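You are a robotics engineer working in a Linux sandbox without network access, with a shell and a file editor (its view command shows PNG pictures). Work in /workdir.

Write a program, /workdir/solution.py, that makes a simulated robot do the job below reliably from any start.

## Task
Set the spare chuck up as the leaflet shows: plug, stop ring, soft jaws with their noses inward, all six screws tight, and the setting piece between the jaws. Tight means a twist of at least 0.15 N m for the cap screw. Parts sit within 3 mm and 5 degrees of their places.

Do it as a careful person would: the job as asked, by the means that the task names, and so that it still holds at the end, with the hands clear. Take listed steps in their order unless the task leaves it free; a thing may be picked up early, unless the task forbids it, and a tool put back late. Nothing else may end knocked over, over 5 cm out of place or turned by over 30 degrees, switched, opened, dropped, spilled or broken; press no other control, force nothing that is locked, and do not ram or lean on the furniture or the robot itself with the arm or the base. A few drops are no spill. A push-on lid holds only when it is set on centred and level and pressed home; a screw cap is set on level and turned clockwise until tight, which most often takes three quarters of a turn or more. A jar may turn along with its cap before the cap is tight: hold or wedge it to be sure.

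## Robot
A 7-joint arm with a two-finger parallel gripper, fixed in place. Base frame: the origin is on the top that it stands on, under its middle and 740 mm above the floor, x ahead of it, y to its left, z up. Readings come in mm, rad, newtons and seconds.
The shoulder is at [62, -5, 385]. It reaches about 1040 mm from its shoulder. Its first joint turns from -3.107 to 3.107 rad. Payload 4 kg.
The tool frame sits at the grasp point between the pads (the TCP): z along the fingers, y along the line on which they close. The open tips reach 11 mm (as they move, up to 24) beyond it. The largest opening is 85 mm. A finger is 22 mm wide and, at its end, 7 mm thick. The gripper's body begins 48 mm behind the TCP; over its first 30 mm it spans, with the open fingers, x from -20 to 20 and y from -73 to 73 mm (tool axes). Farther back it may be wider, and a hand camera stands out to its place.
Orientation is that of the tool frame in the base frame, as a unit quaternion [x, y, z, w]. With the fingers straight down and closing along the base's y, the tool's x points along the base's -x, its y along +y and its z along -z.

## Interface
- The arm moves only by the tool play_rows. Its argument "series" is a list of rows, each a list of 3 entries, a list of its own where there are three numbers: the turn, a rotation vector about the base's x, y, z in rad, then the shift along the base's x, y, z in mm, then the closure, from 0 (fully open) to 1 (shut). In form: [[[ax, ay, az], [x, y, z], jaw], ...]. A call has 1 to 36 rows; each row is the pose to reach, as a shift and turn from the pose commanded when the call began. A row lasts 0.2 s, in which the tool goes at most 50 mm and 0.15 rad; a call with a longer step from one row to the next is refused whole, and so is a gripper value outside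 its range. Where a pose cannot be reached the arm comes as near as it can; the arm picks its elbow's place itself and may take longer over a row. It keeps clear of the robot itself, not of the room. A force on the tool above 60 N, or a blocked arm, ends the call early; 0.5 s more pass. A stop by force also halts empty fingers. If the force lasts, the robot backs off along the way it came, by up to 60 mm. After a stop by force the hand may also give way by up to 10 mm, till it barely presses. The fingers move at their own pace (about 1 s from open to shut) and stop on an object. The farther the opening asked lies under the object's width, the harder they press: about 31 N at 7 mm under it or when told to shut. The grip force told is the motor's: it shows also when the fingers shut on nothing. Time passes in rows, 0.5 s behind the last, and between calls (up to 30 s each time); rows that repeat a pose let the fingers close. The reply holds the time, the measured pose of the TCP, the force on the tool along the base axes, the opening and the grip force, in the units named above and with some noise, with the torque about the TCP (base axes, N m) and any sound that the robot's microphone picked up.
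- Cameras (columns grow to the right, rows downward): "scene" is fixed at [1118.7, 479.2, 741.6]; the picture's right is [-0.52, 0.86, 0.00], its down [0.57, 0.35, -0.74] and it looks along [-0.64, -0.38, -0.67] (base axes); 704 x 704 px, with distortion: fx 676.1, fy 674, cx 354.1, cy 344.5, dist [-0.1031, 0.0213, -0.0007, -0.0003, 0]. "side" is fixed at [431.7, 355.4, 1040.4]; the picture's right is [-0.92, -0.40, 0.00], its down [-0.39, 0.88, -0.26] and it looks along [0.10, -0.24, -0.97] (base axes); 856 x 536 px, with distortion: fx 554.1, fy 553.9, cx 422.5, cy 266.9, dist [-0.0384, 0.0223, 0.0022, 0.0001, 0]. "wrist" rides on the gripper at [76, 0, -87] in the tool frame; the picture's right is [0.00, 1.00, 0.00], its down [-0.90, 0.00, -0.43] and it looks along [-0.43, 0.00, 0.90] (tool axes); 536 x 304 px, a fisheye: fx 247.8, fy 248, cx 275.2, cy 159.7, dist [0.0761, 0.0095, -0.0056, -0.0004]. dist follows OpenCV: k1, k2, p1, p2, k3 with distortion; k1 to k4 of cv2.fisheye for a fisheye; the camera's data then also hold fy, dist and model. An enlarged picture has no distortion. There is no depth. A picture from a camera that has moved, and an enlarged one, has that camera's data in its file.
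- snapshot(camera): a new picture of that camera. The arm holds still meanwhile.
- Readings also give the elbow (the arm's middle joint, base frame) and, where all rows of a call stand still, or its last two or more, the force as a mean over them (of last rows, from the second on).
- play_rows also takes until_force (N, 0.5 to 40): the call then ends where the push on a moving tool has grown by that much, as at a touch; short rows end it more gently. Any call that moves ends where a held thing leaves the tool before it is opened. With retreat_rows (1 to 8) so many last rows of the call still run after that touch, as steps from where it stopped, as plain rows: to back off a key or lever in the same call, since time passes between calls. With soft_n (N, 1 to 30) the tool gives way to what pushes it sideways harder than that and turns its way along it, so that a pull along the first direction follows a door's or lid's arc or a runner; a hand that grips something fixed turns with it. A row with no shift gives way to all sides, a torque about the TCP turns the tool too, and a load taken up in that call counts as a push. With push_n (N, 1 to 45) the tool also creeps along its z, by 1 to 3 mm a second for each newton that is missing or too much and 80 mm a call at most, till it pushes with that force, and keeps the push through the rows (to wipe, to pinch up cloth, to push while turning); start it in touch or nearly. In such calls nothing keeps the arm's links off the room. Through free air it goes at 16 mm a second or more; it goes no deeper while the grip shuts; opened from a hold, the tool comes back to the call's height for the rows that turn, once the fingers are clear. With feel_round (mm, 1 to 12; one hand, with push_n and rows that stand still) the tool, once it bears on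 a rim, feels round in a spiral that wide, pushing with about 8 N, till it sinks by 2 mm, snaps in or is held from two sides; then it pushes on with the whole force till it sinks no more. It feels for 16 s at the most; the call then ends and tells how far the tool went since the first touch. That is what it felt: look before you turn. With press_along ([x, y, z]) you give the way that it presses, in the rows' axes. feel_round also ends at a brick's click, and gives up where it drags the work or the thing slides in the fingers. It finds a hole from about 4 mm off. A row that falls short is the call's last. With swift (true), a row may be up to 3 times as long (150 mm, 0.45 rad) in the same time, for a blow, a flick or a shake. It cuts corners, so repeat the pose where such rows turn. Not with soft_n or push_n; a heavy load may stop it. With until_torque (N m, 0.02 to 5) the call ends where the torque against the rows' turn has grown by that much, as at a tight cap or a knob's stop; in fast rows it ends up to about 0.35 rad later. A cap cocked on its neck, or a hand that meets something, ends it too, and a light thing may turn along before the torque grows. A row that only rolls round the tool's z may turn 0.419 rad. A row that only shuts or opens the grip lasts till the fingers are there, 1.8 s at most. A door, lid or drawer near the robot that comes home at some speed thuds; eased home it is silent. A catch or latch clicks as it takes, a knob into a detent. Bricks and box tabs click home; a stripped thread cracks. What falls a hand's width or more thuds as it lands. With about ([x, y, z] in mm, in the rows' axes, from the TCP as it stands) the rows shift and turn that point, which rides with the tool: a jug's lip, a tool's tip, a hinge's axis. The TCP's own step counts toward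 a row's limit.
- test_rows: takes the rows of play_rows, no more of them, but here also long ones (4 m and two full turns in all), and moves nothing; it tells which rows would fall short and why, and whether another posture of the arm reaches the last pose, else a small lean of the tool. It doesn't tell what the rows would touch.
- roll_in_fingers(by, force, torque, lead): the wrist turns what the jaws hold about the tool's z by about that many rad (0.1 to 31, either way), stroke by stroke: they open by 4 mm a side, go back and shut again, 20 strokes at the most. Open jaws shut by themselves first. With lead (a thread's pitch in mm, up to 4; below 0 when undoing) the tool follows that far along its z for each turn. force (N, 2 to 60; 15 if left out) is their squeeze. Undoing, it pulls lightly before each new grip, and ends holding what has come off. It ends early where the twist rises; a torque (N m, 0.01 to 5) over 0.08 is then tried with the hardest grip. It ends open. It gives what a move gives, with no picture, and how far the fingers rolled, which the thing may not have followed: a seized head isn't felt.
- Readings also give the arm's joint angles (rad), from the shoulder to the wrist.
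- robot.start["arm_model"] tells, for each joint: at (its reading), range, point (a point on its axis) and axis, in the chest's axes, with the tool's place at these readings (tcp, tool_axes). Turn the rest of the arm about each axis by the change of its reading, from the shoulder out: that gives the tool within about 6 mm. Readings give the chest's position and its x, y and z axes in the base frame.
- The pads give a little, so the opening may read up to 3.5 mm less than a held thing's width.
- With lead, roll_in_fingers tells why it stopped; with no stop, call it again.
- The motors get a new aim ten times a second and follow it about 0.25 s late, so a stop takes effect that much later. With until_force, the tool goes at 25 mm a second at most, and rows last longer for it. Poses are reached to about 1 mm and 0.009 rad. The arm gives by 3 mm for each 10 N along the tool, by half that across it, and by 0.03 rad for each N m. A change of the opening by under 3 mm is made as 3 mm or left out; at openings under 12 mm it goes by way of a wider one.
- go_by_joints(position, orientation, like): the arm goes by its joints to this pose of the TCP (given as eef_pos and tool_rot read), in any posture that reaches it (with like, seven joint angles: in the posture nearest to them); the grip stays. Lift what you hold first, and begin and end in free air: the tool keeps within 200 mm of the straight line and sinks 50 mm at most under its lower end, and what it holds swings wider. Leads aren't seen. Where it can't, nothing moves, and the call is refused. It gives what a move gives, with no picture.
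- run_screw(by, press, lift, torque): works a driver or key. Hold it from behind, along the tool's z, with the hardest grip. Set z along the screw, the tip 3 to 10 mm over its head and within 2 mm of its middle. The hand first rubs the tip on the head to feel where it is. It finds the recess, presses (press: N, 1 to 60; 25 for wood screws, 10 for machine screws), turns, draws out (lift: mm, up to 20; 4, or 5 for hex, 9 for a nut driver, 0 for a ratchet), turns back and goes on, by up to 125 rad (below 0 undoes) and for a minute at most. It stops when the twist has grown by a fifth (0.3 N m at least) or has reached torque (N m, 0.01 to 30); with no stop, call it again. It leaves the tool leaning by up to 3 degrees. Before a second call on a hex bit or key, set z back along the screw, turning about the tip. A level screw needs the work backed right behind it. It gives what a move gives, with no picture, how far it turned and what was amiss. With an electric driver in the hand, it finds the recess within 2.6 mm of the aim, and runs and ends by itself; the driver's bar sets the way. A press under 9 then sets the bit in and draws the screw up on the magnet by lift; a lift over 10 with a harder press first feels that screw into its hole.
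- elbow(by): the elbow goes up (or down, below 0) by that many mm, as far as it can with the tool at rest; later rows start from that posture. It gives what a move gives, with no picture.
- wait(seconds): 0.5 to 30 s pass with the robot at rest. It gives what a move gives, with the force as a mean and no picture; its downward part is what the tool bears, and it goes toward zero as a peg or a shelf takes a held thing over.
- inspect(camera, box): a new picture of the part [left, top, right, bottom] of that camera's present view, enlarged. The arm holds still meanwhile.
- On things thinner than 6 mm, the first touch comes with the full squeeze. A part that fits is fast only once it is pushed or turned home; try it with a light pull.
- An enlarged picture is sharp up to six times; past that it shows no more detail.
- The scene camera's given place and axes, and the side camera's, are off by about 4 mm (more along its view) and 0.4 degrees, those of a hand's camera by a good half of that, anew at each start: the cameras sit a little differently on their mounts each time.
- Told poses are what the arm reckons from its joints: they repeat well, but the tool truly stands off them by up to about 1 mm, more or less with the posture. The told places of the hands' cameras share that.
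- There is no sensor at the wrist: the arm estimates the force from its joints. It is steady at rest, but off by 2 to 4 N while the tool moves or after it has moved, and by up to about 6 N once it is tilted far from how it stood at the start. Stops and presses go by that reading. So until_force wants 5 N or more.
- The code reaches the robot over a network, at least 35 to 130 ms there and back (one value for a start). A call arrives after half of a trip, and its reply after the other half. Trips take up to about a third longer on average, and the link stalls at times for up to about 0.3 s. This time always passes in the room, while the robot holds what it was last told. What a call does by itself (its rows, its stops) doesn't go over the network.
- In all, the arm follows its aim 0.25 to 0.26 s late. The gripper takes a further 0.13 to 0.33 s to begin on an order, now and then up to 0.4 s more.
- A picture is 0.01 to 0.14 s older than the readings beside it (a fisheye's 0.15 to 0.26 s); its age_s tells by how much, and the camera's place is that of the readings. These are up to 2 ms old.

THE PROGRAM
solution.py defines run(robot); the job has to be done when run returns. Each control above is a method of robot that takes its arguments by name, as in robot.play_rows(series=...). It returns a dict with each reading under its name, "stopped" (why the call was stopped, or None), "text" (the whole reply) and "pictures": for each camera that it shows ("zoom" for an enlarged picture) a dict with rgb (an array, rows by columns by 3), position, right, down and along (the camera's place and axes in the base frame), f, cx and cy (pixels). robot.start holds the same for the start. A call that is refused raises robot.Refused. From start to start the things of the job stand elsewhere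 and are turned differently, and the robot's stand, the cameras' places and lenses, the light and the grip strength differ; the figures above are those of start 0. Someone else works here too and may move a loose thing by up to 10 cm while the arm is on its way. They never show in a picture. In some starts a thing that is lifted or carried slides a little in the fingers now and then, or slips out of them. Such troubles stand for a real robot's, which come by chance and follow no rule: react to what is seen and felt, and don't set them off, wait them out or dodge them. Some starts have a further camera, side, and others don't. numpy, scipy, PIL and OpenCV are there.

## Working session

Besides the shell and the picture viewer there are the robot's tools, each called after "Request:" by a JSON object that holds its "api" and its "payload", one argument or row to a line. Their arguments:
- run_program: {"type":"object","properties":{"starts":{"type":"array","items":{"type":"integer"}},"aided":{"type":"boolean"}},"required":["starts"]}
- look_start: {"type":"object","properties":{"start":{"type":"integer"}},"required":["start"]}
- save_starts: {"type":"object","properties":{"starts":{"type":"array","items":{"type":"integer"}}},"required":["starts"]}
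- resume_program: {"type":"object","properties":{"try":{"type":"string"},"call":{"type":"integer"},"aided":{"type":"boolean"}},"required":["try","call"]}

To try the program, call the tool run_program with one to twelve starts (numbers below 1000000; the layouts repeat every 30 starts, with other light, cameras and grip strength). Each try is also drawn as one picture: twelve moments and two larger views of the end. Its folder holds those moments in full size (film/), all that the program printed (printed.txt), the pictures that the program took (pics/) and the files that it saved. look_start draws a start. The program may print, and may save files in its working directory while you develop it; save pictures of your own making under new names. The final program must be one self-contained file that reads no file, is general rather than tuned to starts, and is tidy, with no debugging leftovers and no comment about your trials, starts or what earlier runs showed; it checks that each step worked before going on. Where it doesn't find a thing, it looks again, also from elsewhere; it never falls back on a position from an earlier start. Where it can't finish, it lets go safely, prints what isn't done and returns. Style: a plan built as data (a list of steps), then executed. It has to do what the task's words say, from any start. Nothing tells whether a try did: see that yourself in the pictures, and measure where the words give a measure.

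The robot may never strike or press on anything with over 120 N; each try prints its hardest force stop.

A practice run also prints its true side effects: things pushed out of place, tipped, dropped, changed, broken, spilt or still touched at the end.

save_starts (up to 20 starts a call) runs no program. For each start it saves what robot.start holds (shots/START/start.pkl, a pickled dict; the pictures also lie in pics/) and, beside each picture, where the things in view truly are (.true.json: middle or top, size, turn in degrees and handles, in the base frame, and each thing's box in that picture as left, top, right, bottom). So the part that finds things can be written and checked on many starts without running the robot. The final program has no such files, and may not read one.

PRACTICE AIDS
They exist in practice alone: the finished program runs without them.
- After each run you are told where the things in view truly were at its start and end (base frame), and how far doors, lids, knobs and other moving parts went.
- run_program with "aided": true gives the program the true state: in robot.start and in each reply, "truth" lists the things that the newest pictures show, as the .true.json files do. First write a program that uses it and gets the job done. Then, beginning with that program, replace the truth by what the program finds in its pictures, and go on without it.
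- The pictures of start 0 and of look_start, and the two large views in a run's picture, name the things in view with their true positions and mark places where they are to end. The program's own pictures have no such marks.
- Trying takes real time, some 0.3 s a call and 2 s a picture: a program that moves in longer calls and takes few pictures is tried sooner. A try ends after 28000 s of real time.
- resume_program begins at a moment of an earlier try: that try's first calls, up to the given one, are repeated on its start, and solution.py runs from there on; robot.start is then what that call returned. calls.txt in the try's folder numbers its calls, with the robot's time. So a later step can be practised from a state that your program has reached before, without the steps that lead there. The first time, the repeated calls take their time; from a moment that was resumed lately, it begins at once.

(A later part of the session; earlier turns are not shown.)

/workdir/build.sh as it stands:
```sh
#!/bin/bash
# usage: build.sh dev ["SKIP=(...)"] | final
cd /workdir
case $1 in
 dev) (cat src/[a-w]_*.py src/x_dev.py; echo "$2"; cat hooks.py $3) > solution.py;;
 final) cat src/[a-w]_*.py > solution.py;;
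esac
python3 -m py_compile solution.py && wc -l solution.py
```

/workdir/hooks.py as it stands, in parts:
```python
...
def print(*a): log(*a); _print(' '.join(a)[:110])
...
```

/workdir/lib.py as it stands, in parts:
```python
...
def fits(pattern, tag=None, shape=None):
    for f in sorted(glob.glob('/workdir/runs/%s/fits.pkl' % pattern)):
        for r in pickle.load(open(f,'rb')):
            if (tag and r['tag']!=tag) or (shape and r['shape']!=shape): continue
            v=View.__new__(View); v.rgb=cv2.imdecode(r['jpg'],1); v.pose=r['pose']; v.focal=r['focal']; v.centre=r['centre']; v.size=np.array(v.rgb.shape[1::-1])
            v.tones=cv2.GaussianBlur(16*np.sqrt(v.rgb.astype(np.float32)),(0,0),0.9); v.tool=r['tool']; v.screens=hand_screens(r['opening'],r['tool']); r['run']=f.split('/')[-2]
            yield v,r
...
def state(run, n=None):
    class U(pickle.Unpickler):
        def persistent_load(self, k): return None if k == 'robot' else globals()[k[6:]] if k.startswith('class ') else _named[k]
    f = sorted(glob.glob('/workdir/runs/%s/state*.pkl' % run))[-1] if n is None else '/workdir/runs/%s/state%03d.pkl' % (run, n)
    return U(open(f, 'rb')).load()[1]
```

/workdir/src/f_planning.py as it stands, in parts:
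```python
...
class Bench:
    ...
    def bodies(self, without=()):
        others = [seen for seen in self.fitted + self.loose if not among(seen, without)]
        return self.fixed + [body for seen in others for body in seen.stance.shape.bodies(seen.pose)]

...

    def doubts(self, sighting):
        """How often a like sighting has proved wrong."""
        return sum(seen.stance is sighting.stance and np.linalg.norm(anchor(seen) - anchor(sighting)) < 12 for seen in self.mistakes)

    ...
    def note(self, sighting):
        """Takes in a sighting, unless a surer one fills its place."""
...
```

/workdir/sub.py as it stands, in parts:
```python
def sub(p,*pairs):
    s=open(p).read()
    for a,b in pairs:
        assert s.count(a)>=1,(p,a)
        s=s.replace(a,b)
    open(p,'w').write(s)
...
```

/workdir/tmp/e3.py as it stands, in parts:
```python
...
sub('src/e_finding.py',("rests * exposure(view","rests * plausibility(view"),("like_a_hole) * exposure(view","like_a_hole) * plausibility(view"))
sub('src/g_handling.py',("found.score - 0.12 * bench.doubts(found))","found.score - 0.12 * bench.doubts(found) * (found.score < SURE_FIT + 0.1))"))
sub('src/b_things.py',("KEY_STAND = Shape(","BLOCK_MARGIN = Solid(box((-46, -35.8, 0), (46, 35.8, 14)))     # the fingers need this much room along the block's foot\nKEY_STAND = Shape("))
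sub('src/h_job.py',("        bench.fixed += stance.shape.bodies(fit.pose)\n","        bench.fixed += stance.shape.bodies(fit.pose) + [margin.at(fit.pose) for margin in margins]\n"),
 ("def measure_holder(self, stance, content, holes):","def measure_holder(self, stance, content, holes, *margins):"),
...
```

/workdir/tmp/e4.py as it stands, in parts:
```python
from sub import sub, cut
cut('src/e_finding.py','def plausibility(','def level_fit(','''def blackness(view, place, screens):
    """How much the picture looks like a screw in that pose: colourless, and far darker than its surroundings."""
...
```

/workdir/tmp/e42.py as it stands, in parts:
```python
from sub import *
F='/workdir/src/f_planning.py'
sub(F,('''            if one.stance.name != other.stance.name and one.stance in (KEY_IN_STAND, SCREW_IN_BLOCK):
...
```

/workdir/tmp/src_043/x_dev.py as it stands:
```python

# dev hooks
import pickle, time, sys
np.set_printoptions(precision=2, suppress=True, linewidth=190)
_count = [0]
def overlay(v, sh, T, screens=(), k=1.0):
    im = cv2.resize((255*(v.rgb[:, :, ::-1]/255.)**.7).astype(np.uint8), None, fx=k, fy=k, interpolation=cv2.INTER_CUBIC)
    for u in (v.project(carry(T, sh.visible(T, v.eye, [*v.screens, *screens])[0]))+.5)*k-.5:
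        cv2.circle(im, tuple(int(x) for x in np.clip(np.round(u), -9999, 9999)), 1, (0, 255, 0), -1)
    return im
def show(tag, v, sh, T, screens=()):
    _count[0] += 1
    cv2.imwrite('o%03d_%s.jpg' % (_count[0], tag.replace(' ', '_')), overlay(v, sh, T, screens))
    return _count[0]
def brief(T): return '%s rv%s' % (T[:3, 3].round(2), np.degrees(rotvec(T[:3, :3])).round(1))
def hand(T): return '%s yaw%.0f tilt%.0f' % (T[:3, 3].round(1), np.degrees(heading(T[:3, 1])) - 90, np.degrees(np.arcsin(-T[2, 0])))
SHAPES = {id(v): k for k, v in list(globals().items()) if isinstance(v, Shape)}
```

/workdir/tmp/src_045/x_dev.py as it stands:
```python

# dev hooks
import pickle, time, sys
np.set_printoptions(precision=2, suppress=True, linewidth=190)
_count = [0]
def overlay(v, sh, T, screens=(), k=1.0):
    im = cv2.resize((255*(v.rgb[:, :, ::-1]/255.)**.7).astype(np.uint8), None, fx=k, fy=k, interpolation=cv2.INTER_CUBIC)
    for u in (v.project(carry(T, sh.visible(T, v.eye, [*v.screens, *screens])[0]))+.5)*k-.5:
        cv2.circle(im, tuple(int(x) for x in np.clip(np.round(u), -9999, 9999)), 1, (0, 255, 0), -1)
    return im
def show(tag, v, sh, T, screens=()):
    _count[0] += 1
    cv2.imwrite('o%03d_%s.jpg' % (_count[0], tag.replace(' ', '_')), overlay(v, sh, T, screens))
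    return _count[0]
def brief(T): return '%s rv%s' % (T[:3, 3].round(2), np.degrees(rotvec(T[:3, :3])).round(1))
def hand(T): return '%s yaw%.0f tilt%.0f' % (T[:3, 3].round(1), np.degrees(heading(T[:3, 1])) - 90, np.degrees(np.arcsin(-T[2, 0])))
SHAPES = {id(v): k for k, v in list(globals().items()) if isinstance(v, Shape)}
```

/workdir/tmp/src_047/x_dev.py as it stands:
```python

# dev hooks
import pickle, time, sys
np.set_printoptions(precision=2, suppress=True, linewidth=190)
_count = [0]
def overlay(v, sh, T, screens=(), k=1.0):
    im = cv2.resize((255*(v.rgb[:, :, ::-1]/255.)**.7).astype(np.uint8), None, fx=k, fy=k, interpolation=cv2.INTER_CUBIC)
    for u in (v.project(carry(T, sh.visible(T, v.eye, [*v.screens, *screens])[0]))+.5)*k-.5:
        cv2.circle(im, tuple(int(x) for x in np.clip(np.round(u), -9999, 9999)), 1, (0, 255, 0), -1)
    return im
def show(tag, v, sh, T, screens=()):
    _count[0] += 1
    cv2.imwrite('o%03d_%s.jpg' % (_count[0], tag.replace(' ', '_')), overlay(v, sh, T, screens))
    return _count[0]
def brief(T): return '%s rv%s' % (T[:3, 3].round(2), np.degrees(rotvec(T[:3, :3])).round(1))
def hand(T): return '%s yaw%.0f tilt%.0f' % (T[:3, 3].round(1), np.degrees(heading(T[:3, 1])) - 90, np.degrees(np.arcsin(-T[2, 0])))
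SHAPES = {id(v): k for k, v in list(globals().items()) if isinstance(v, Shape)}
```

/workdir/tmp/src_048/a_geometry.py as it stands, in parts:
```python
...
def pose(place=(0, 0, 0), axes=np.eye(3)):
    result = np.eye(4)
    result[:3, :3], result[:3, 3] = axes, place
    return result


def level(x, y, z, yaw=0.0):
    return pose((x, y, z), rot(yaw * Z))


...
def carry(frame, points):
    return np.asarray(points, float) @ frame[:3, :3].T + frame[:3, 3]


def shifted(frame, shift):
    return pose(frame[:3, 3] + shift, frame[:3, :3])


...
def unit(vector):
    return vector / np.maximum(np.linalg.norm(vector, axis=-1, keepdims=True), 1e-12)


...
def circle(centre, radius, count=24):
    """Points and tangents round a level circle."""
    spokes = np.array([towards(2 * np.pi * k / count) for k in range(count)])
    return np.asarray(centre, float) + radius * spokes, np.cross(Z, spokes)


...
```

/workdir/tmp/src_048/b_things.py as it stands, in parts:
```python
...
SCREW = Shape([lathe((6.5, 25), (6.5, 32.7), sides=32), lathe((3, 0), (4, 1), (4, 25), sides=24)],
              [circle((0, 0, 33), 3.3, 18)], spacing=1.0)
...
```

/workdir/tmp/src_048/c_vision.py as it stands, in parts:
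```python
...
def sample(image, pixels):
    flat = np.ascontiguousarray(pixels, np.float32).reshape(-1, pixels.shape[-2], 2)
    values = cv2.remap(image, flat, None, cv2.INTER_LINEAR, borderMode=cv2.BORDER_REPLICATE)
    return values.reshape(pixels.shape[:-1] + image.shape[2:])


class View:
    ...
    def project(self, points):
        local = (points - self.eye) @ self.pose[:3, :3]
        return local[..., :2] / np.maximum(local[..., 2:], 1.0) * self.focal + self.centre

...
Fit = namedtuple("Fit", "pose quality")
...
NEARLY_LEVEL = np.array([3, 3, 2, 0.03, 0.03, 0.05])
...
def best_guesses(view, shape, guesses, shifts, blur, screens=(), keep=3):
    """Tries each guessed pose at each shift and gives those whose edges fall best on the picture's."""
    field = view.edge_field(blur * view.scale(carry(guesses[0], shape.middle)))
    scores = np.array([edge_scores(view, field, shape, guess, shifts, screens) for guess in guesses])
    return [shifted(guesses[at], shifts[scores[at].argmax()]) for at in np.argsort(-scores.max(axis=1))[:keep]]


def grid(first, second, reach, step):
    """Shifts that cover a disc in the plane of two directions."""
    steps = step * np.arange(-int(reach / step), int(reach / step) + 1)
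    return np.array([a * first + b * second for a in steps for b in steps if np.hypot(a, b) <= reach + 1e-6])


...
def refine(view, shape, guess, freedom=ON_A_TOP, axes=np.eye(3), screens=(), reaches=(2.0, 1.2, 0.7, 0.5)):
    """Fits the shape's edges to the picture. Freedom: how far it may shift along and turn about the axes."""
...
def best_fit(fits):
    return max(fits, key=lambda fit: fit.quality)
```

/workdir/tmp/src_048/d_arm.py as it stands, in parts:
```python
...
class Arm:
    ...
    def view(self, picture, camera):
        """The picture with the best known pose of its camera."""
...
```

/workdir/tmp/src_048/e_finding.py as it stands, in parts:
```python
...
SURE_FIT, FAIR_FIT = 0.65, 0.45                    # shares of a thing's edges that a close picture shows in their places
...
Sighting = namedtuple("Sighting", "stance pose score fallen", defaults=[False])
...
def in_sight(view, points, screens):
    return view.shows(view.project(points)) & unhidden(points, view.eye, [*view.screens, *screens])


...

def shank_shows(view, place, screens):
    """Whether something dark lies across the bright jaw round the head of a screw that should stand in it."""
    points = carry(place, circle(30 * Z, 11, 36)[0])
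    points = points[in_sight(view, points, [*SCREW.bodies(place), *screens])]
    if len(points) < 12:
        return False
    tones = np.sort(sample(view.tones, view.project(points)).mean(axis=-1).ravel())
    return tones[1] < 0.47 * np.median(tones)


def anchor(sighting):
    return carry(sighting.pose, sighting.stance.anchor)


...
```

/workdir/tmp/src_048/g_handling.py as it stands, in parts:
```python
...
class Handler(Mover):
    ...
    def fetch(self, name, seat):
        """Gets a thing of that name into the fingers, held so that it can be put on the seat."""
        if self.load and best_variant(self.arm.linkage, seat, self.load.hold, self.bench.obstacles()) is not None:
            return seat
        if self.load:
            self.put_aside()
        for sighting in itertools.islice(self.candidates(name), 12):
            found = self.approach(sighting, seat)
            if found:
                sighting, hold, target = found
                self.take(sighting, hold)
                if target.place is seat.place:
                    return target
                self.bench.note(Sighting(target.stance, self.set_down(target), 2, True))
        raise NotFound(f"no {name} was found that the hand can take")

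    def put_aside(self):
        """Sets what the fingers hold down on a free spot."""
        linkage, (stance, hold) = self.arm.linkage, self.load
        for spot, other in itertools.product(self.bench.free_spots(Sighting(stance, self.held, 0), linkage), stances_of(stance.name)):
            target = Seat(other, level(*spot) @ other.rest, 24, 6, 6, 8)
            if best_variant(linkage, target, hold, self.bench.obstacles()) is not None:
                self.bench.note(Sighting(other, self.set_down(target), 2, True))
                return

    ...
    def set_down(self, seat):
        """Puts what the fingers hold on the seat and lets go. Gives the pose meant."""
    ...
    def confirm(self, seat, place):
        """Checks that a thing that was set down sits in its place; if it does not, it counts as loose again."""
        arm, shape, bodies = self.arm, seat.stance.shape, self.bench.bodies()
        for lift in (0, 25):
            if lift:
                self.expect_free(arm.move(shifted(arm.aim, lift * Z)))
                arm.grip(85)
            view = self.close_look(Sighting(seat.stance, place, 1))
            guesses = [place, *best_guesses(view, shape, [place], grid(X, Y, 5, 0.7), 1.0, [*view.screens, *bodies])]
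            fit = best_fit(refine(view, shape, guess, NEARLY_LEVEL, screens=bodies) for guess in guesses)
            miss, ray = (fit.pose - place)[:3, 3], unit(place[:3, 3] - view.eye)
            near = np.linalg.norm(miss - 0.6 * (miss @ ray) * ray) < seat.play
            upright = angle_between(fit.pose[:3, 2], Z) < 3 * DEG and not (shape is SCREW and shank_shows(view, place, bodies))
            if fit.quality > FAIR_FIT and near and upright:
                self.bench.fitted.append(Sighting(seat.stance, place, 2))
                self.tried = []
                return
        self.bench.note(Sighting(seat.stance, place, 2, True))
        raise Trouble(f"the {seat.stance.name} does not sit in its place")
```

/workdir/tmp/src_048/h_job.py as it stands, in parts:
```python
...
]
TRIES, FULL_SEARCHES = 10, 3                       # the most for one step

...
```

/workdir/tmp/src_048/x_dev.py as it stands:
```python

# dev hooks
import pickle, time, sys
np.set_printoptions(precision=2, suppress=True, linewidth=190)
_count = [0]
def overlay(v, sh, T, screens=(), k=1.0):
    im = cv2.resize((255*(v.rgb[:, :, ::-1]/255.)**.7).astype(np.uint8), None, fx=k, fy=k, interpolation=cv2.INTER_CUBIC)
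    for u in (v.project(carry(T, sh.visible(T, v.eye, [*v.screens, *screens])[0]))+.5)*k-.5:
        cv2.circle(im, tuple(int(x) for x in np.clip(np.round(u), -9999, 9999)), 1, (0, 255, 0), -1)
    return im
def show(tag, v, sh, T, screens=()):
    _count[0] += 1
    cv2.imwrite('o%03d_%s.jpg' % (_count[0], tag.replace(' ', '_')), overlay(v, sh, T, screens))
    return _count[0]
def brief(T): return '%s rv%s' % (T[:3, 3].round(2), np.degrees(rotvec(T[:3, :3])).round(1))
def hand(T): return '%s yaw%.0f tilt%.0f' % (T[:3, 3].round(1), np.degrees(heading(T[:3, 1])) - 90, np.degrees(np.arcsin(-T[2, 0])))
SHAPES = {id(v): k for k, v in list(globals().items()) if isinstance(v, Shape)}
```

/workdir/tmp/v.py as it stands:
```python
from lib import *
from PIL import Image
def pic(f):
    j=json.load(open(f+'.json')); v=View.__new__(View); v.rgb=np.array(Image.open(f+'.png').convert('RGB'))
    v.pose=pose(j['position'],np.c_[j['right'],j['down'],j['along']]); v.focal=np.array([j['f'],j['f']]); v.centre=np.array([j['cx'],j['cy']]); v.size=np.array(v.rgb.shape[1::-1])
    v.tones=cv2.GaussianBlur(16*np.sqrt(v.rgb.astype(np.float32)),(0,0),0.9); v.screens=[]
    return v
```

```bash
cd /workdir && cat > tmp/head2.py <<'EOF'
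from v import *
def feats(view, place, screens=()):
    rim = carry(place, circle(30 * Z, 11, 36)[0]); rim = rim[in_sight(view, rim, [*SCREW.bodies(place), *screens])]
    top = carry(place, np.vstack([circle(33 * Z, r, 24)[0] for r in (2,4,5.2)]))
    t=lambda p: sample(view.tones, view.project(p)).mean(axis=-1).ravel()
    m=np.median(t(rim))
    return [np.percentile(t(top),q)/m for q in (50,80,95)]
def conf(v,g,bodies):
    return best_fit(refine(v,SCREW,q,NEARLY_LEVEL,screens=bodies) for q in [g,*best_guesses(v,SCREW,[g],grid(X,Y,5,0.7),1.0,[*v.screens,*bodies])])
pos,neg=[],[]
last=None
for v,r in fits('04[3-8]*','confirm','SCREW'):
    if r['run']!=last: last=r['run']; k=0; seen=[]
    p=r['fit']; q=p[1]; p=np.array(p[0]); g=np.array(r['guess'])
    pos.append([q,*feats(v,p)])
    if len(neg)<40 and r['run'][:3] in('047','048'):
        job=state(r['run']); c=job.chuck[:3,3]*(1,1,0); d=g[:3,3]*(1,1,0)-c
        if np.linalg.norm(d)<55:
            e=shifted(g,28*unit(d)); px=v.project(carry(e,33*Z))
            if (px>70).all() and (px<v.size-70).all():
                f=conf(v,e,[]); neg.append([f.quality,*feats(v,f.pose)])
np.set_printoptions(suppress=True,linewidth=150)
print(len(pos)); print(np.percentile(pos,[0,1,5,50,95,99,100],axis=0).round(2))
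print(len(neg)); print(np.round(neg,2)[:40].T)
v=pic('/workdir/runs/051_start2367/pics/349_zoom')
for d in ((0,0),(2,0),(-2,0),(0,2),(0,-2),(-4,0),(-2,-2),(-2,2)):
    f=conf(v,level(520+d[0],-84+d[1],78.3),[]); print(d,round(f.quality,2),np.round(f.pose[:3,3],1),np.round(feats(v,f.pose),2))
EOF
PYTHONPATH=$PYTHONPATH:/workdir:/workdir/tmp timeout 280 python tmp/head2.py
```

```text
192
[[0.67 0.42 0.48 0.52]
 [0.68 0.43 0.49 0.53]
 [0.72 0.43 0.5  0.54]
 [0.82 0.45 0.51 0.55]
 [0.88 0.49 0.54 0.58]
 [0.9  0.51 0.57 0.61]
 [0.9  0.53 0.58 0.62]]
22
[[0.49 0.43 0.5  0.33 0.58 0.44 0.38 0.41 0.48 0.38 0.46 0.36 0.36 0.44 0.43 0.35 0.52 0.4  0.46 0.41 0.36 0.42]
 [0.61 0.62 0.59 0.91 0.79 0.76 0.65 0.65 0.66 0.6  0.58 0.63 0.65 0.65 0.64 0.64 0.58 0.58 0.56 0.6  0.65 0.64]
 [0.68 0.72 0.69 0.91 0.99 0.86 0.74 0.74 0.78 0.6  0.68 0.73 0.71 0.74 0.69 0.73 0.65 0.66 0.63 0.67 0.74 0.72]
 [0.73 0.88 0.75 0.92 1.1  0.99 0.89 0.89 1.01 0.61 0.74 0.85 0.86 0.9  0.81 0.92 0.84 0.72 0.7  0.79 0.79 0.89]]
(0, 0) 0.36 [517.9 -84.   77.6] [0.61 0.71 0.75]
(2, 0) 0.39 [517.9 -84.   77.7] [0.61 0.71 0.75]
(-2, 0) 0.39 [518.  -83.8  77.5] [0.61 0.71 0.75]
(0, 2) 0.36 [517.9 -84.1  77.6] [0.61 0.71 0.75]
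(0, -2) 0.37 [517.9 -84.   77.6] [0.61 0.71 0.75]
(-4, 0) 0.41 [517.6 -84.5  78.2] [0.64 0.72 0.76]
(-2, -2) 0.41 [517.1 -86.   78.1] [0.66 0.74 0.82]
(-2, 2) 0.39 [518.  -83.9  77.7] [0.61 0.71 0.75]
```

```bash
cd /workdir && cp -r src tmp/src_051 && PYTHONPATH=$PYTHONPATH:/workdir python - <<'EOF'
from sub import sub
sub('src/e_finding.py', ('''def shank_shows(view, place, screens):
    """Whether something dark lies across the bright jaw round the head of a screw that should stand in it."""
    points = carry(place, circle(30 * Z, 11, 36)[0])
    points = points[in_sight(view, points, [*SCREW.bodies(place), *screens])]
    if len(points) < 12:
        return False
    tones = np.sort(sample(view.tones, view.project(points)).mean(axis=-1).ravel())
    return tones[1] < 0.47 * np.median(tones)
''', '''def stands_in_jaw(view, fit, place, screens):
    """Whether a screw stands in a jaw: nothing dark lies across the bright top round it, and its head is not an empty hole.

    A hole has like edges but is lighter, so the lighter the head looks, the better its edges have to fit.
    """
    def tones(points):
        return np.sort(sample(view.tones, view.project(points)).mean(axis=-1).ravel())

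    rim = carry(place, circle(30 * Z, 11, 36)[0])
    rim = rim[in_sight(view, rim, [*SCREW.bodies(place), *screens])]
    if len(rim) < 12:
        return fit.quality > SURE_FIT
    jaw, head = tones(rim), tones(carry(fit.pose, np.vstack([circle(33 * Z, radius, 24)[0] for radius in (2, 4, 5.2)])))
    return jaw[1] > 0.47 * np.median(jaw) and fit.quality > np.percentile(head, 80) / np.median(jaw)
'''))
sub('src/g_handling.py',
 ('''and not (shape is SCREW and shank_shows(view, place, bodies))''', '''and (shape is not SCREW or stands_in_jaw(view, fit, place, bodies))'''),
 ('''self.bench.note(Sighting(target.stance, self.set_down(target), 2, True))''', '''self.bench.note_laid(target.stance, self.set_down(target))'''),
 ('''self.bench.note(Sighting(other, self.set_down(target), 2, True))''', '''self.bench.note_laid(other, self.set_down(target))'''))
sub('src/f_planning.py', ('''    def doubts(self, sighting):
''', '''    def note_laid(self, stance, place):
        """Notes a thing that the hand has laid down; earlier doubts about that spot do not apply to it."""
        laid = Sighting(stance, place, 2, True)
        self.mistakes = [seen for seen in self.mistakes if np.linalg.norm(anchor(seen) - anchor(laid)) > 30]
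        self.note(laid)

    def doubts(self, sighting):
'''))
sub('src/h_job.py', ('TRIES, FULL_SEARCHES = 10, 3 ', 'TRIES, FULL_SEARCHES = 14, 3 '))
EOF
grep -n "shank_shows" -r src hooks.py; cat > tmp/head3.py <<'EOF'
from v import *
ok=[bool(stands_in_jaw(v,Fit(np.array(r['fit'][0]),r['fit'][1]),np.array(r['fit'][0]),[])) for v,r in fits('04[3-8]*','confirm','SCREW')]
print(sum(ok),len(ok))
v=pic('/workdir/runs/051_start2367/pics/349_zoom'); g=level(518,-84,78); f=refine(v,SCREW,g,NEARLY_LEVEL)
print(stands_in_jaw(v,f,g,[]),stands_in_jaw(v,f._replace(quality=.6),g,[]))
EOF
PYTHONPATH=$PYTHONPATH:/workdir:/workdir/tmp python tmp/head3.py && ./build.sh dev "SKIP=('tighten','key back','take the key','setting piece between')"
```

```text
192 192
False False
2374 solution.py
```

Request:
{"api": "run_program", "payload": {
  "starts": [2367,2043]
}}

```text
start 2367: the program ran to its end; ended at 674 s after 334 calls; force stops 0; side effects: none; picture: runs/052_start2367/film.png
truly, at the start (base frame, mm): bore plug middle [906.0, 53.0, 15.0], turned 95.0 degrees; stop ring middle [842.0, -110.0, 8.0], turned 34.0 degrees; setting piece middle [216.0, -101.0, 20.0], turned -6.0 degrees; soft jaw middle [711.0, 139.0, 14.0], turned -29.0 degrees; soft jaw middle [672.0, 79.0, 14.0], turned -177.0 degrees; soft jaw middle [749.0, 57.0, 14.0], turned -9.0 degrees; cap screw middle [337.0, 133.0, 23.0], turned 0.0 degrees; cap screw middle [305.0, 133.0, 23.0], turned 0.0 degrees; cap screw middle [273.0, 133.0, 23.0], turned 0.0 degrees; cap screw middle [337.0, 97.0, 23.0], turned 0.0 degrees; cap screw middle [305.0, 97.0, 23.0], turned 0.0 degrees; cap screw middle [273.0, 97.0, 23.0], turned 0.0 degrees; t-handle hex key middle [320.0, -50.0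, 64.0], turned 180.0 degrees
truly, at the end (base frame, mm): bore plug middle [520.0, -10.0, 69.0], turned -74.0 degrees; stop ring middle [520.0, -10.0, 78.0], turned -130.0 degrees; setting piece middle [216.0, -101.0, 20.0], turned -6.0 degrees; soft jaw middle [470.0, 19.0, 93.0], turned 150.0 degrees; soft jaw middle [570.0, 19.0, 93.0], turned 30.0 degrees; soft jaw middle [520.0, -68.0, 93.0], turned -90.0 degrees; cap screw middle [584.0, 27.0, 95.0], turned 3.0 degrees; cap screw middle [456.0, 27.0, 95.0], turned 2.0 degrees; cap screw middle [520.0, -84.0, 95.0], turned -12.0 degrees; cap screw middle [560.0, 13.0, 95.0], turned -13.0 degrees; cap screw middle [480.0, 13.0, 95.0], turned 3.0 degrees; cap screw middle [520.0, -56.0, 95.0], turned -77.0 degrees; t-handle hex key middle [320.0, -50.0, 64.0], turned 180.0 degrees; leaflet middle [630.0, -319.0, 133.0], turned -177.0 degrees
Trying to set soft jaw 2, nose inward: the soft jaw slipped out of the fingers.
Trying to set soft jaw 2, nose inward: the soft jaw slipped out of the fingers.
Trying to put in screw 5: the screw slipped out of the fingers.
The chuck is set up.

start 2043: the program ran to its end; ended at 515 s after 285 calls; force stops 0; side effects: none; picture: runs/052_start2043/film.png
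truly, at the start (base frame, mm): bore plug middle [208.0, -250.0, 15.0], turned 175.0 degrees; stop ring middle [175.0, -19.0, 8.0], turned 30.0 degrees; setting piece middle [840.0, -76.0, 20.0], turned 154.0 degrees; soft jaw middle [283.0, -213.0, 14.0], turned 179.0 degrees; soft jaw middle [366.0, -248.0, 14.0], turned 18.0 degrees; soft jaw middle [322.0, 7.0, 14.0], turned -150.0 degrees; cap screw middle [663.0, -233.0, 23.0], turned 180.0 degrees; cap screw middle [695.0, -233.0, 23.0], turned 180.0 degrees; cap screw middle [727.0, -233.0, 23.0], turned 180.0 degrees; cap screw middle [663.0, -197.0, 23.0], turned 180.0 degrees; cap screw middle [695.0, -197.0, 23.0], turned 180.0 degrees; cap screw middle [727.0, -197.0, 23.0], turned 180.0 degrees; t-handle hex key middle [680.0, -50.0, 64.0], turned 0.0 degrees
truly, at the end (base frame, mm): bore plug middle [480.0, -90.0, 69.0], turned -141.0 degrees; stop ring middle [480.0, -90.0, 78.0], turned -38.0 degrees; setting piece middle [840.0, -76.0, 20.0], turned 154.0 degrees; soft jaw middle [530.0, -119.0, 93.0], turned -30.0 degrees; soft jaw middle [429.0, -119.0, 93.0], turned -150.0 degrees; soft jaw middle [480.0, -32.0, 93.0], turned 90.0 degrees; cap screw middle [416.0, -127.0, 95.0], turned 178.0 degrees; cap screw middle [544.0, -127.0, 95.0], turned 179.0 degrees; cap screw middle [480.0, -16.0, 95.0], turned 30.0 degrees; cap screw middle [440.0, -113.0, 95.0], turned 178.0 degrees; cap screw middle [520.0, -113.0, 95.0], turned 178.0 degrees; cap screw middle [480.0, -44.0, 95.0], turned -163.0 degrees; leaflet middle [518.0, 160.0, 133.0], turned -4.0 degrees; t-handle hex key middle [680.0, -50.0, 64.0], turned 0.0 degrees
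Trying to put the stop ring on the plug: the stop ring slipped out of the fingers.
Trying to put the stop ring on the plug: the stop ring slipped out of the fingers.
Trying to put in screw 6: the screw slipped out of the fingers.
The chuck is set up.
```

```bash
cd /workdir && ./build.sh final && cp solution.py tmp/final_v3.py && grep -cE "pickle|truth|imwrite|SKIP|hooks" solution.py
```

```text
2223 solution.py
0
```

Request:
{"api": "run_program", "payload": {
  "starts": [3011,3054,3093,3128]
}}

```text
start 3011: the program ran to its end; ended at 1619 s after 690 calls; force stops 0; side effects: none; picture: runs/053_start3011/film.png
truly, at the start (base frame, mm): bore plug middle [824.0, 84.0, 15.0], turned -10.0 degrees; stop ring middle [839.0, -6.0, 8.0], turned -99.0 degrees; setting piece middle [246.0, 40.0, 20.0], turned -2.0 degrees; soft jaw middle [638.0, 117.0, 14.0], turned -13.0 degrees; soft jaw middle [745.0, 15.0, 14.0], turned -87.0 degrees; soft jaw middle [728.0, -78.0, 14.0], turned -15.0 degrees; cap screw middle [337.0, 133.0, 23.0], turned 0.0 degrees; cap screw middle [305.0, 133.0, 23.0], turned 0.0 degrees; cap screw middle [273.0, 133.0, 23.0], turned 0.0 degrees; cap screw middle [337.0, 97.0, 23.0], turned 0.0 degrees; cap screw middle [305.0, 97.0, 23.0], turned 0.0 degrees; cap screw middle [273.0, 97.0, 23.0], turned 0.0 degrees; leaflet middle [607.0, -275.0, 133.0], turned -173.0 degrees; t-handle hex key middle [320.0, -50.0, 64.0], turned 180.0 degrees
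truly, at the end (base frame, mm): bore plug middle [520.0, -10.0, 69.0], turned -22.0 degrees; stop ring middle [520.0, -10.0, 78.0], turned -129.0 degrees; setting piece middle [520.0, -10.0, 106.0], turned -6.0 degrees; soft jaw middle [470.0, 19.0, 93.0], turned 150.0 degrees; soft jaw middle [520.0, -68.0, 93.0], turned -90.0 degrees; soft jaw middle [570.0, 19.0, 93.0], turned 30.0 degrees; cap screw middle [584.0, 27.0, 89.0], turned -174.0 degrees; cap screw middle [456.0, 27.0, 89.0], turned -176.0 degrees; cap screw middle [520.0, -84.0, 89.0], turned 163.0 degrees; cap screw middle [560.0, 13.0, 89.0], turned 179.0 degrees; cap screw middle [480.0, 13.0, 89.0], turned -171.0 degrees; cap screw middle [520.0, -56.0, 89.0], turned -173.0 degrees; t-handle hex key middle [320.0, -51.0, 64.0], turned 179.0 degrees; leaflet middle [607.0, -275.0, 133.0], turned -173.0 degrees
Trying to set soft jaw 2, nose inward: the soft jaw slipped out of the fingers.
The chuck is set up.

start 3054: the program ran to its end; ended at 1315 s after 523 calls; force stops 0; side effects: none; picture: runs/053_start3054/film.png
truly, at the start (base frame, mm): bore plug middle [460.0, 715.0, 15.0], turned 56.0 degrees; stop ring middle [650.0, 590.0, 8.0], turned 159.0 degrees; setting piece middle [185.0, 118.0, 20.0], turned 14.0 degrees; soft jaw middle [332.0, 624.0, 14.0], turned 31.0 degrees; soft jaw middle [483.0, 573.0, 14.0], turned -105.0 degrees; soft jaw middle [563.0, 509.0, 14.0], turned 16.0 degrees; cap screw middle [109.0, 368.0, 23.0], turned 45.0 degrees; cap screw middle [86.0, 345.0, 23.0], turned 45.0 degrees; cap screw middle [64.0, 322.0, 23.0], turned 45.0 degrees; cap screw middle [134.0, 342.0, 23.0], turned 45.0 degrees; cap screw middle [112.0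, 320.0, 23.0], turned 45.0 degrees; cap screw middle [89.0, 297.0, 23.0], turned 45.0 degrees; t-handle hex key middle [226.0, 226.0, 64.0], turned -135.0 degrees
truly, at the end (base frame, mm): bore plug middle [340.0, 396.0, 69.0], turned -136.0 degrees; stop ring middle [340.0, 396.0, 78.0], turned 31.0 degrees; setting piece middle [339.0, 396.0, 106.0], turned 42.0 degrees; soft jaw middle [381.0, 355.0, 93.0], turned -45.0 degrees; soft jaw middle [283.0, 381.0, 93.0], turned -165.0 degrees; soft jaw middle [355.0, 452.0, 93.0], turned 75.0 degrees; cap screw middle [359.0, 467.0, 89.0], turned -127.0 degrees; cap screw middle [268.0, 377.0, 89.0], turned -143.0 degrees; cap screw middle [392.0, 344.0, 89.0], turned 119.0 degrees; cap screw middle [351.0, 440.0, 89.0], turned -117.0 degrees; cap screw middle [295.0, 384.0, 89.0], turned -122.0 degrees; cap screw middle [372.0, 363.0, 89.0], turned -127.0 degrees; t-handle hex key middle [227.0, 226.0, 64.0], turned -135.0 degrees; leaflet middle [497.0, 223.0, 133.0], turned -131.0 degrees
The chuck is set up.

start 3093: the program ran to its end; ended at 1308 s after 521 calls; force stops 0; side effects: none; picture: runs/053_start3093/film.png
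truly, at the start (base frame, mm): bore plug middle [208.0, -250.0, 15.0], turned 175.0 degrees; stop ring middle [175.0, -19.0, 8.0], turned 30.0 degrees; setting piece middle [840.0, -76.0, 20.0], turned 154.0 degrees; soft jaw middle [283.0, -213.0, 14.0], turned 179.0 degrees; soft jaw middle [366.0, -248.0, 14.0], turned 18.0 degrees; soft jaw middle [322.0, 7.0, 14.0], turned -150.0 degrees; cap screw middle [663.0, -233.0, 23.0], turned 180.0 degrees; cap screw middle [695.0, -233.0, 23.0], turned 180.0 degrees; cap screw middle [727.0, -233.0, 23.0], turned 180.0 degrees; cap screw middle [663.0, -197.0, 23.0], turned 180.0 degrees; cap screw middle [695.0, -197.0, 23.0], turned 180.0 degrees; cap screw middle [727.0, -197.0, 23.0], turned 180.0 degrees; t-handle hex key middle [680.0, -50.0, 64.0], turned 0.0 degrees; leaflet middle [518.0, 160.0, 133.0], turned -4.0 degrees
truly, at the end (base frame, mm): bore plug middle [480.0, -90.0, 69.0], turned -148.0 degrees; stop ring middle [480.0, -90.0, 78.0], turned 15.0 degrees; setting piece middle [481.0, -90.0, 106.0], turned -176.0 degrees; soft jaw middle [530.0, -119.0, 93.0], turned -30.0 degrees; soft jaw middle [480.0, -32.0, 93.0], turned 90.0 degrees; soft jaw middle [430.0, -119.0, 93.0], turned -150.0 degrees; cap screw middle [416.0, -127.0, 89.0], turned 19.0 degrees; cap screw middle [544.0, -127.0, 89.0], turned 19.0 degrees; cap screw middle [480.0, -16.0, 89.0], turned 5.0 degrees; cap screw middle [440.0, -113.0, 89.0], turned 7.0 degrees; cap screw middle [520.0, -113.0, 89.0], turned -10.0 degrees; cap screw middle [480.0, -44.0, 89.0], turned 30.0 degrees; t-handle hex key middle [680.0, -50.0, 64.0], turned 1.0 degrees; leaflet middle [518.0, 160.0, 133.0], turned -4.0 degrees
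The chuck is set up.

start 3128: the program ran to its end; ended at 1726 s after 718 calls; force stops 0; side effects: none; picture: runs/053_start3128/film.png
truly, at the start (base frame, mm): bore plug middle [856.0, 107.0, 15.0], turned 5.0 degrees; stop ring middle [826.0, -80.0, 8.0], turned 25.0 degrees; setting piece middle [164.0, 54.0, 20.0], turned 1.0 degrees; soft jaw middle [611.0, 130.0, 14.0], turned -20.0 degrees; soft jaw middle [742.0, 71.0, 14.0], turned -166.0 degrees; soft jaw middle [695.0, -87.0, 14.0], turned -40.0 degrees; cap screw middle [426.0, 173.0, 5.0], turned 19.0 degrees; cap screw middle [305.0, 133.0, 23.0], turned 0.0 degrees; cap screw middle [273.0, 133.0, 23.0], turned 0.0 degrees; cap screw middle [337.0, 97.0, 23.0], turned 0.0 degrees; cap screw middle [305.0, 97.0, 23.0], turned 0.0 degrees; cap screw middle [273.0, 97.0, 23.0], turned 0.0 degrees; t-handle hex key middle [320.0, -50.0, 64.0], turned 180.0 degrees; leaflet middle [539.0, -321.0, 133.0], turned -178.0 degrees
truly, at the end (base frame, mm): bore plug middle [520.0, -10.0, 69.0], turned 139.0 degrees; stop ring middle [520.0, -10.0, 78.0], turned 5.0 degrees; setting piece middle [520.0, -10.0, 106.0], turned 4.0 degrees; soft jaw middle [470.0, 19.0, 93.0], turned 150.0 degrees; soft jaw middle [520.0, -68.0, 93.0], turned -90.0 degrees; soft jaw middle [570.0, 19.0, 93.0], turned 30.0 degrees; cap screw middle [584.0, 27.0, 89.0], turned 86.0 degrees; cap screw middle [456.0, 27.0, 89.0], turned -170.0 degrees; cap screw middle [520.0, -84.0, 89.0], turned -177.0 degrees; cap screw middle [560.0, 13.0, 89.0], turned 175.0 degrees; cap screw middle [480.0, 13.0, 89.0], turned -168.0 degrees; cap screw middle [520.0, -56.0, 89.0], turned 174.0 degrees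; t-handle hex key middle [320.0, -50.0, 64.0], turned -179.0 degrees; leaflet middle [539.0, -321.0, 133.0], turned -178.0 degrees
Trying to put the plug in the bore: the plug slipped out of the fingers.
Trying to set soft jaw 2, nose inward: the soft jaw slipped out of the fingers.
Trying to put in screw 1: the screw slipped out of the fingers.
The chuck is set up.
```

Request:
{"api": "run_program", "payload": {
  "starts": [3167,3199,3235,3262]
}}

```text
start 3167: the program ran to its end; ended at 1229 s after 497 calls; force stops 0; side effects: none; picture: runs/054_start3167/film.png
truly, at the start (base frame, mm): bore plug middle [208.0, -277.0, 15.0], turned 126.0 degrees; stop ring middle [161.0, -201.0, 8.0], turned 2.0 degrees; setting piece middle [829.0, -80.0, 20.0], turned 156.0 degrees; soft jaw middle [337.0, -224.0, 14.0], turned -158.0 degrees; soft jaw middle [303.0, -136.0, 14.0], turned -62.0 degrees; soft jaw middle [260.0, 0.0, 14.0], turned 164.0 degrees; cap screw middle [663.0, -233.0, 23.0], turned 180.0 degrees; cap screw middle [695.0, -233.0, 23.0], turned 180.0 degrees; cap screw middle [727.0, -233.0, 23.0], turned 180.0 degrees; cap screw middle [663.0, -197.0, 23.0], turned 180.0 degrees; cap screw middle [695.0, -197.0, 23.0], turned 180.0 degrees; cap screw middle [727.0, -197.0, 23.0], turned 180.0 degrees; t-handle hex key middle [680.0, -50.0, 64.0], turned 0.0 degrees
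truly, at the end (base frame, mm): bore plug middle [480.0, -90.0, 69.0], turned 171.0 degrees; stop ring middle [480.0, -90.0, 78.0], turned 13.0 degrees; setting piece middle [481.0, -90.0, 106.0], turned -174.0 degrees; soft jaw middle [530.0, -119.0, 93.0], turned -30.0 degrees; soft jaw middle [430.0, -119.0, 93.0], turned -150.0 degrees; soft jaw middle [480.0, -32.0, 93.0], turned 90.0 degrees; cap screw middle [416.0, -127.0, 89.0], turned 42.0 degrees; cap screw middle [544.0, -127.0, 89.0], turned 8.0 degrees; cap screw middle [480.0, -16.0, 89.0], turned 10.0 degrees; cap screw middle [440.0, -113.0, 89.0], turned 14.0 degrees; cap screw middle [520.0, -113.0, 89.0], turned -4.0 degrees; cap screw middle [480.0, -44.0, 89.0], turned 32.0 degrees; t-handle hex key middle [680.0, -50.0, 64.0], turned 0.0 degrees; leaflet middle [363.0, 164.0, 133.0], turned -2.0 degrees
The chuck is set up.

start 3199: the program ran to its end; ended at 1483 s after 618 calls; force stops 0; side effects: none; picture: runs/054_start3199/film.png
truly, at the start (base frame, mm): bore plug middle [835.0, 65.0, 15.0], turned 22.0 degrees; stop ring middle [877.0, -22.0, 8.0], turned -5.0 degrees; setting piece middle [174.0, 55.0, 20.0], turned -32.0 degrees; soft jaw middle [736.0, 155.0, 14.0], turned 18.0 degrees; soft jaw middle [683.0, 50.0, 14.0], turned -145.0 degrees; soft jaw middle [678.0, -27.0, 14.0], turned 134.0 degrees; cap screw middle [337.0, 133.0, 23.0], turned 0.0 degrees; cap screw middle [305.0, 133.0, 23.0], turned 0.0 degrees; cap screw middle [273.0, 133.0, 23.0], turned 0.0 degrees; cap screw middle [337.0, 97.0, 23.0], turned 0.0 degrees; cap screw middle [305.0, 97.0, 23.0], turned 0.0 degrees; cap screw middle [273.0, 97.0, 23.0], turned 0.0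 degrees
truly, at the end (base frame, mm): bore plug middle [520.0, -10.0, 69.0], turned 19.0 degrees; stop ring middle [520.0, -10.0, 78.0], turned 16.0 degrees; setting piece middle [520.0, -10.0, 106.0], turned -15.0 degrees; soft jaw middle [570.0, 19.0, 93.0], turned 30.0 degrees; soft jaw middle [520.0, -68.0, 93.0], turned -90.0 degrees; soft jaw middle [470.0, 19.0, 93.0], turned 150.0 degrees; cap screw middle [584.0, 27.0, 89.0], turned 177.0 degrees; cap screw middle [456.0, 27.0, 89.0], turned -172.0 degrees; cap screw middle [520.0, -84.0, 89.0], turned 156.0 degrees; cap screw middle [560.0, 13.0, 89.0], turned 177.0 degrees; cap screw middle [480.0, 13.0, 89.0], turned -160.0 degrees; cap screw middle [520.0, -56.0, 89.0], turned -168.0 degrees; t-handle hex key middle [320.0, -50.0, 64.0], turned -180.0 degrees; leaflet middle [603.0, -272.0, 133.0], turned 173.0 degrees
Trying to put the stop ring on the plug: the stop ring slipped out of the fingers.
Trying to set soft jaw 3, nose inward: the soft jaw slipped out of the fingers.
The chuck is set up.

start 3235: the program ran to its end; ended at 1279 s after 497 calls; force stops 0; side effects: none; picture: runs/054_start3235/film.png
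truly, at the start (base frame, mm): bore plug middle [534.0, 688.0, 15.0], turned 62.0 degrees; stop ring middle [619.0, 516.0, 8.0], turned 56.0 degrees; setting piece middle [296.0, 119.0, 20.0], turned 20.0 degrees; soft jaw middle [429.0, 601.0, 14.0], turned 84.0 degrees; soft jaw middle [359.0, 558.0, 14.0], turned -12.0 degrees; soft jaw middle [586.0, 347.0, 14.0], turned 7.0 degrees; cap screw middle [144.0, 332.0, 23.0], turned 45.0 degrees; cap screw middle [122.0, 310.0, 23.0], turned 45.0 degrees; cap screw middle [99.0, 287.0, 23.0], turned 45.0 degrees; cap screw middle [170.0, 307.0, 23.0], turned 45.0 degrees; cap screw middle [147.0, 284.0, 23.0], turned 45.0 degrees; cap screw middle [125.0, 262.0, 23.0], turned 45.0 degrees; t-handle hex key middle [262.0, 191.0, 64.0], turned -135.0 degrees
truly, at the end (base frame, mm): bore plug middle [375.0, 361.0, 69.0], turned -117.0 degrees; stop ring middle [375.0, 361.0, 78.0], turned 30.0 degrees; setting piece middle [375.0, 361.0, 106.0], turned 113.0 degrees; soft jaw middle [319.0, 346.0, 93.0], turned -165.0 degrees; soft jaw middle [390.0, 417.0, 93.0], turned 75.0 degrees; soft jaw middle [416.0, 320.0, 93.0], turned -45.0 degrees; cap screw middle [394.0, 432.0, 89.0], turned -115.0 degrees; cap screw middle [303.0, 341.0, 89.0], turned -136.0 degrees; cap screw middle [427.0, 308.0, 89.0], turned -129.0 degrees; cap screw middle [387.0, 405.0, 89.0], turned -145.0 degrees; cap screw middle [330.0, 349.0, 89.0], turned -142.0 degrees; cap screw middle [407.0, 328.0, 89.0], turned -133.0 degrees; t-handle hex key middle [262.0, 191.0, 64.0], turned -135.0 degrees; leaflet middle [578.0, 124.0, 133.0], turned -137.0 degrees
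The chuck is set up.

start 3262: the program ran to its end; ended at 1961 s after 834 calls; force stops 0; side effects: none; picture: runs/054_start3262/film.png
truly, at the start (base frame, mm): bore plug middle [864.0, 77.0, 15.0], turned -140.0 degrees; stop ring middle [870.0, -63.0, 8.0], turned -37.0 degrees; setting piece middle [220.0, -1.0, 20.0], turned -3.0 degrees; soft jaw middle [733.0, 119.0, 14.0], turned 23.0 degrees; soft jaw middle [726.0, 40.0, 14.0], turned 62.0 degrees; soft jaw middle [745.0, -58.0, 14.0], turned -142.0 degrees; cap screw middle [337.0, 133.0, 23.0], turned 0.0 degrees; cap screw middle [305.0, 133.0, 23.0], turned 0.0 degrees; cap screw middle [273.0, 133.0, 23.0], turned 0.0 degrees; cap screw middle [337.0, 97.0, 23.0], turned 0.0 degrees; cap screw middle [305.0, 97.0, 23.0], turned 0.0 degrees; cap screw middle [273.0, 97.0, 23.0], turned 0.0 degrees; leaflet middle [429.0, -262.0, 133.0], turned 174.0 degrees; t-handle hex key middle [320.0, -50.0, 64.0], turned 180.0 degrees
truly, at the end (base frame, mm): bore plug middle [520.0, -10.0, 69.0], turned -140.0 degrees; stop ring middle [520.0, -10.0, 78.0], turned 163.0 degrees; setting piece middle [520.0, -10.0, 106.0], turned 22.0 degrees; soft jaw middle [520.0, -68.0, 93.0], turned -90.0 degrees; soft jaw middle [470.0, 19.0, 93.0], turned 150.0 degrees; soft jaw middle [570.0, 19.0, 93.0], turned 30.0 degrees; cap screw middle [584.0, 27.0, 89.0], turned -170.0 degrees; cap screw middle [456.0, 27.0, 89.0], turned -165.0 degrees; cap screw middle [520.0, -84.0, 89.0], turned -177.0 degrees; cap screw middle [560.0, 13.0, 89.0], turned 174.0 degrees; cap screw middle [480.0, 13.0, 89.0], turned -170.0 degrees; cap screw middle [520.0, -56.0, 89.0], turned 168.0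 degrees; t-handle hex key middle [320.0, -49.0, 64.0], turned -180.0 degrees; leaflet middle [429.0, -262.0, 133.0], turned 174.0 degrees
Trying to set soft jaw 2, nose inward: the soft jaw slipped out of the fingers.
Trying to set soft jaw 2, nose inward: the soft jaw slipped out of the fingers.
Trying to set soft jaw 3, nose inward: the soft jaw slipped out of the fingers.
The chuck is set up.
```

Request:
{"api": "run_program", "payload": {
  "starts": [3301,3344]
}}

```text
start 3301: the program ran to its end; ended at 1298 s after 542 calls; force stops 0; side effects: none; picture: runs/055_start3301/film.png
truly, at the start (base frame, mm): bore plug middle [873.0, 65.0, 15.0], turned -63.0 degrees; stop ring middle [784.0, -107.0, 8.0], turned -15.0 degrees; setting piece middle [206.0, -95.0, 20.0], turned -38.0 degrees; soft jaw middle [719.0, 101.0, 14.0], turned 28.0 degrees; soft jaw middle [676.0, 10.0, 14.0], turned 166.0 degrees; soft jaw middle [702.0, -116.0, 14.0], turned -5.0 degrees; cap screw middle [337.0, 133.0, 23.0], turned 0.0 degrees; cap screw middle [305.0, 133.0, 23.0], turned 0.0 degrees; cap screw middle [273.0, 133.0, 23.0], turned 0.0 degrees; cap screw middle [337.0, 97.0, 23.0], turned 0.0 degrees; cap screw middle [305.0, 97.0, 23.0], turned 0.0 degrees; cap screw middle [273.0, 97.0, 23.0], turned 0.0 degrees
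truly, at the end (base frame, mm): bore plug middle [520.0, -10.0, 69.0], turned 93.0 degrees; stop ring middle [520.0, -10.0, 78.0], turned -32.0 degrees; setting piece middle [520.0, -10.0, 106.0], turned -1.0 degrees; soft jaw middle [570.0, 19.0, 93.0], turned 30.0 degrees; soft jaw middle [470.0, 19.0, 93.0], turned 150.0 degrees; soft jaw middle [520.0, -68.0, 93.0], turned -90.0 degrees; cap screw middle [584.0, 27.0, 89.0], turned -175.0 degrees; cap screw middle [456.0, 27.0, 89.0], turned -173.0 degrees; cap screw middle [520.0, -84.0, 89.0], turned 172.0 degrees; cap screw middle [560.0, 13.0, 89.0], turned 175.0 degrees; cap screw middle [480.0, 13.0, 89.0], turned -172.0 degrees; cap screw middle [520.0, -56.0, 89.0], turned -174.0 degrees; t-handle hex key middle [320.0, -50.0, 64.0], turned -180.0 degrees; leaflet middle [562.0, -273.0, 133.0], turned -175.0 degrees
The chuck is set up.

start 3344: the program ran to its end; ended at 1431 s after 556 calls; force stops 0; side effects: none; picture: runs/055_start3344/film.png
truly, at the start (base frame, mm): bore plug middle [445.0, 679.0, 15.0], turned 42.0 degrees; stop ring middle [576.0, 647.0, 8.0], turned 48.0 degrees; setting piece middle [195.0, 130.0, 20.0], turned 43.0 degrees; soft jaw middle [323.0, 619.0, 14.0], turned 60.0 degrees; soft jaw middle [401.0, 558.0, 14.0], turned -117.0 degrees; soft jaw middle [500.0, 514.0, 14.0], turned -171.0 degrees; cap screw middle [109.0, 368.0, 23.0], turned 45.0 degrees; cap screw middle [86.0, 345.0, 23.0], turned 45.0 degrees; cap screw middle [64.0, 322.0, 23.0], turned 45.0 degrees; cap screw middle [134.0, 342.0, 23.0], turned 45.0 degrees; cap screw middle [112.0, 320.0, 23.0], turned 45.0 degrees; cap screw middle [89.0, 297.0, 23.0], turned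 45.0 degrees; leaflet middle [538.0, 210.0, 133.0], turned -119.0 degrees; t-handle hex key middle [226.0, 226.0, 64.0], turned -135.0 degrees
truly, at the end (base frame, mm): bore plug middle [339.0, 396.0, 69.0], turned 48.0 degrees; stop ring middle [340.0, 396.0, 78.0], turned -120.0 degrees; setting piece middle [339.0, 396.0, 106.0], turned 72.0 degrees; soft jaw middle [283.0, 381.0, 93.0], turned -165.0 degrees; soft jaw middle [381.0, 355.0, 93.0], turned -45.0 degrees; soft jaw middle [354.0, 452.0, 93.0], turned 75.0 degrees; cap screw middle [359.0, 467.0, 89.0], turned -116.0 degrees; cap screw middle [268.0, 377.0, 89.0], turned -123.0 degrees; cap screw middle [392.0, 344.0, 89.0], turned 124.0 degrees; cap screw middle [351.0, 440.0, 89.0], turned 155.0 degrees; cap screw middle [295.0, 384.0, 89.0], turned -123.0 degrees; cap screw middle [372.0, 363.0, 89.0], turned -133.0 degrees; t-handle hex key middle [226.0, 226.0, 64.0], turned -135.0 degrees; leaflet middle [538.0, 210.0, 133.0], turned -119.0 degrees
The chuck is set up.
```

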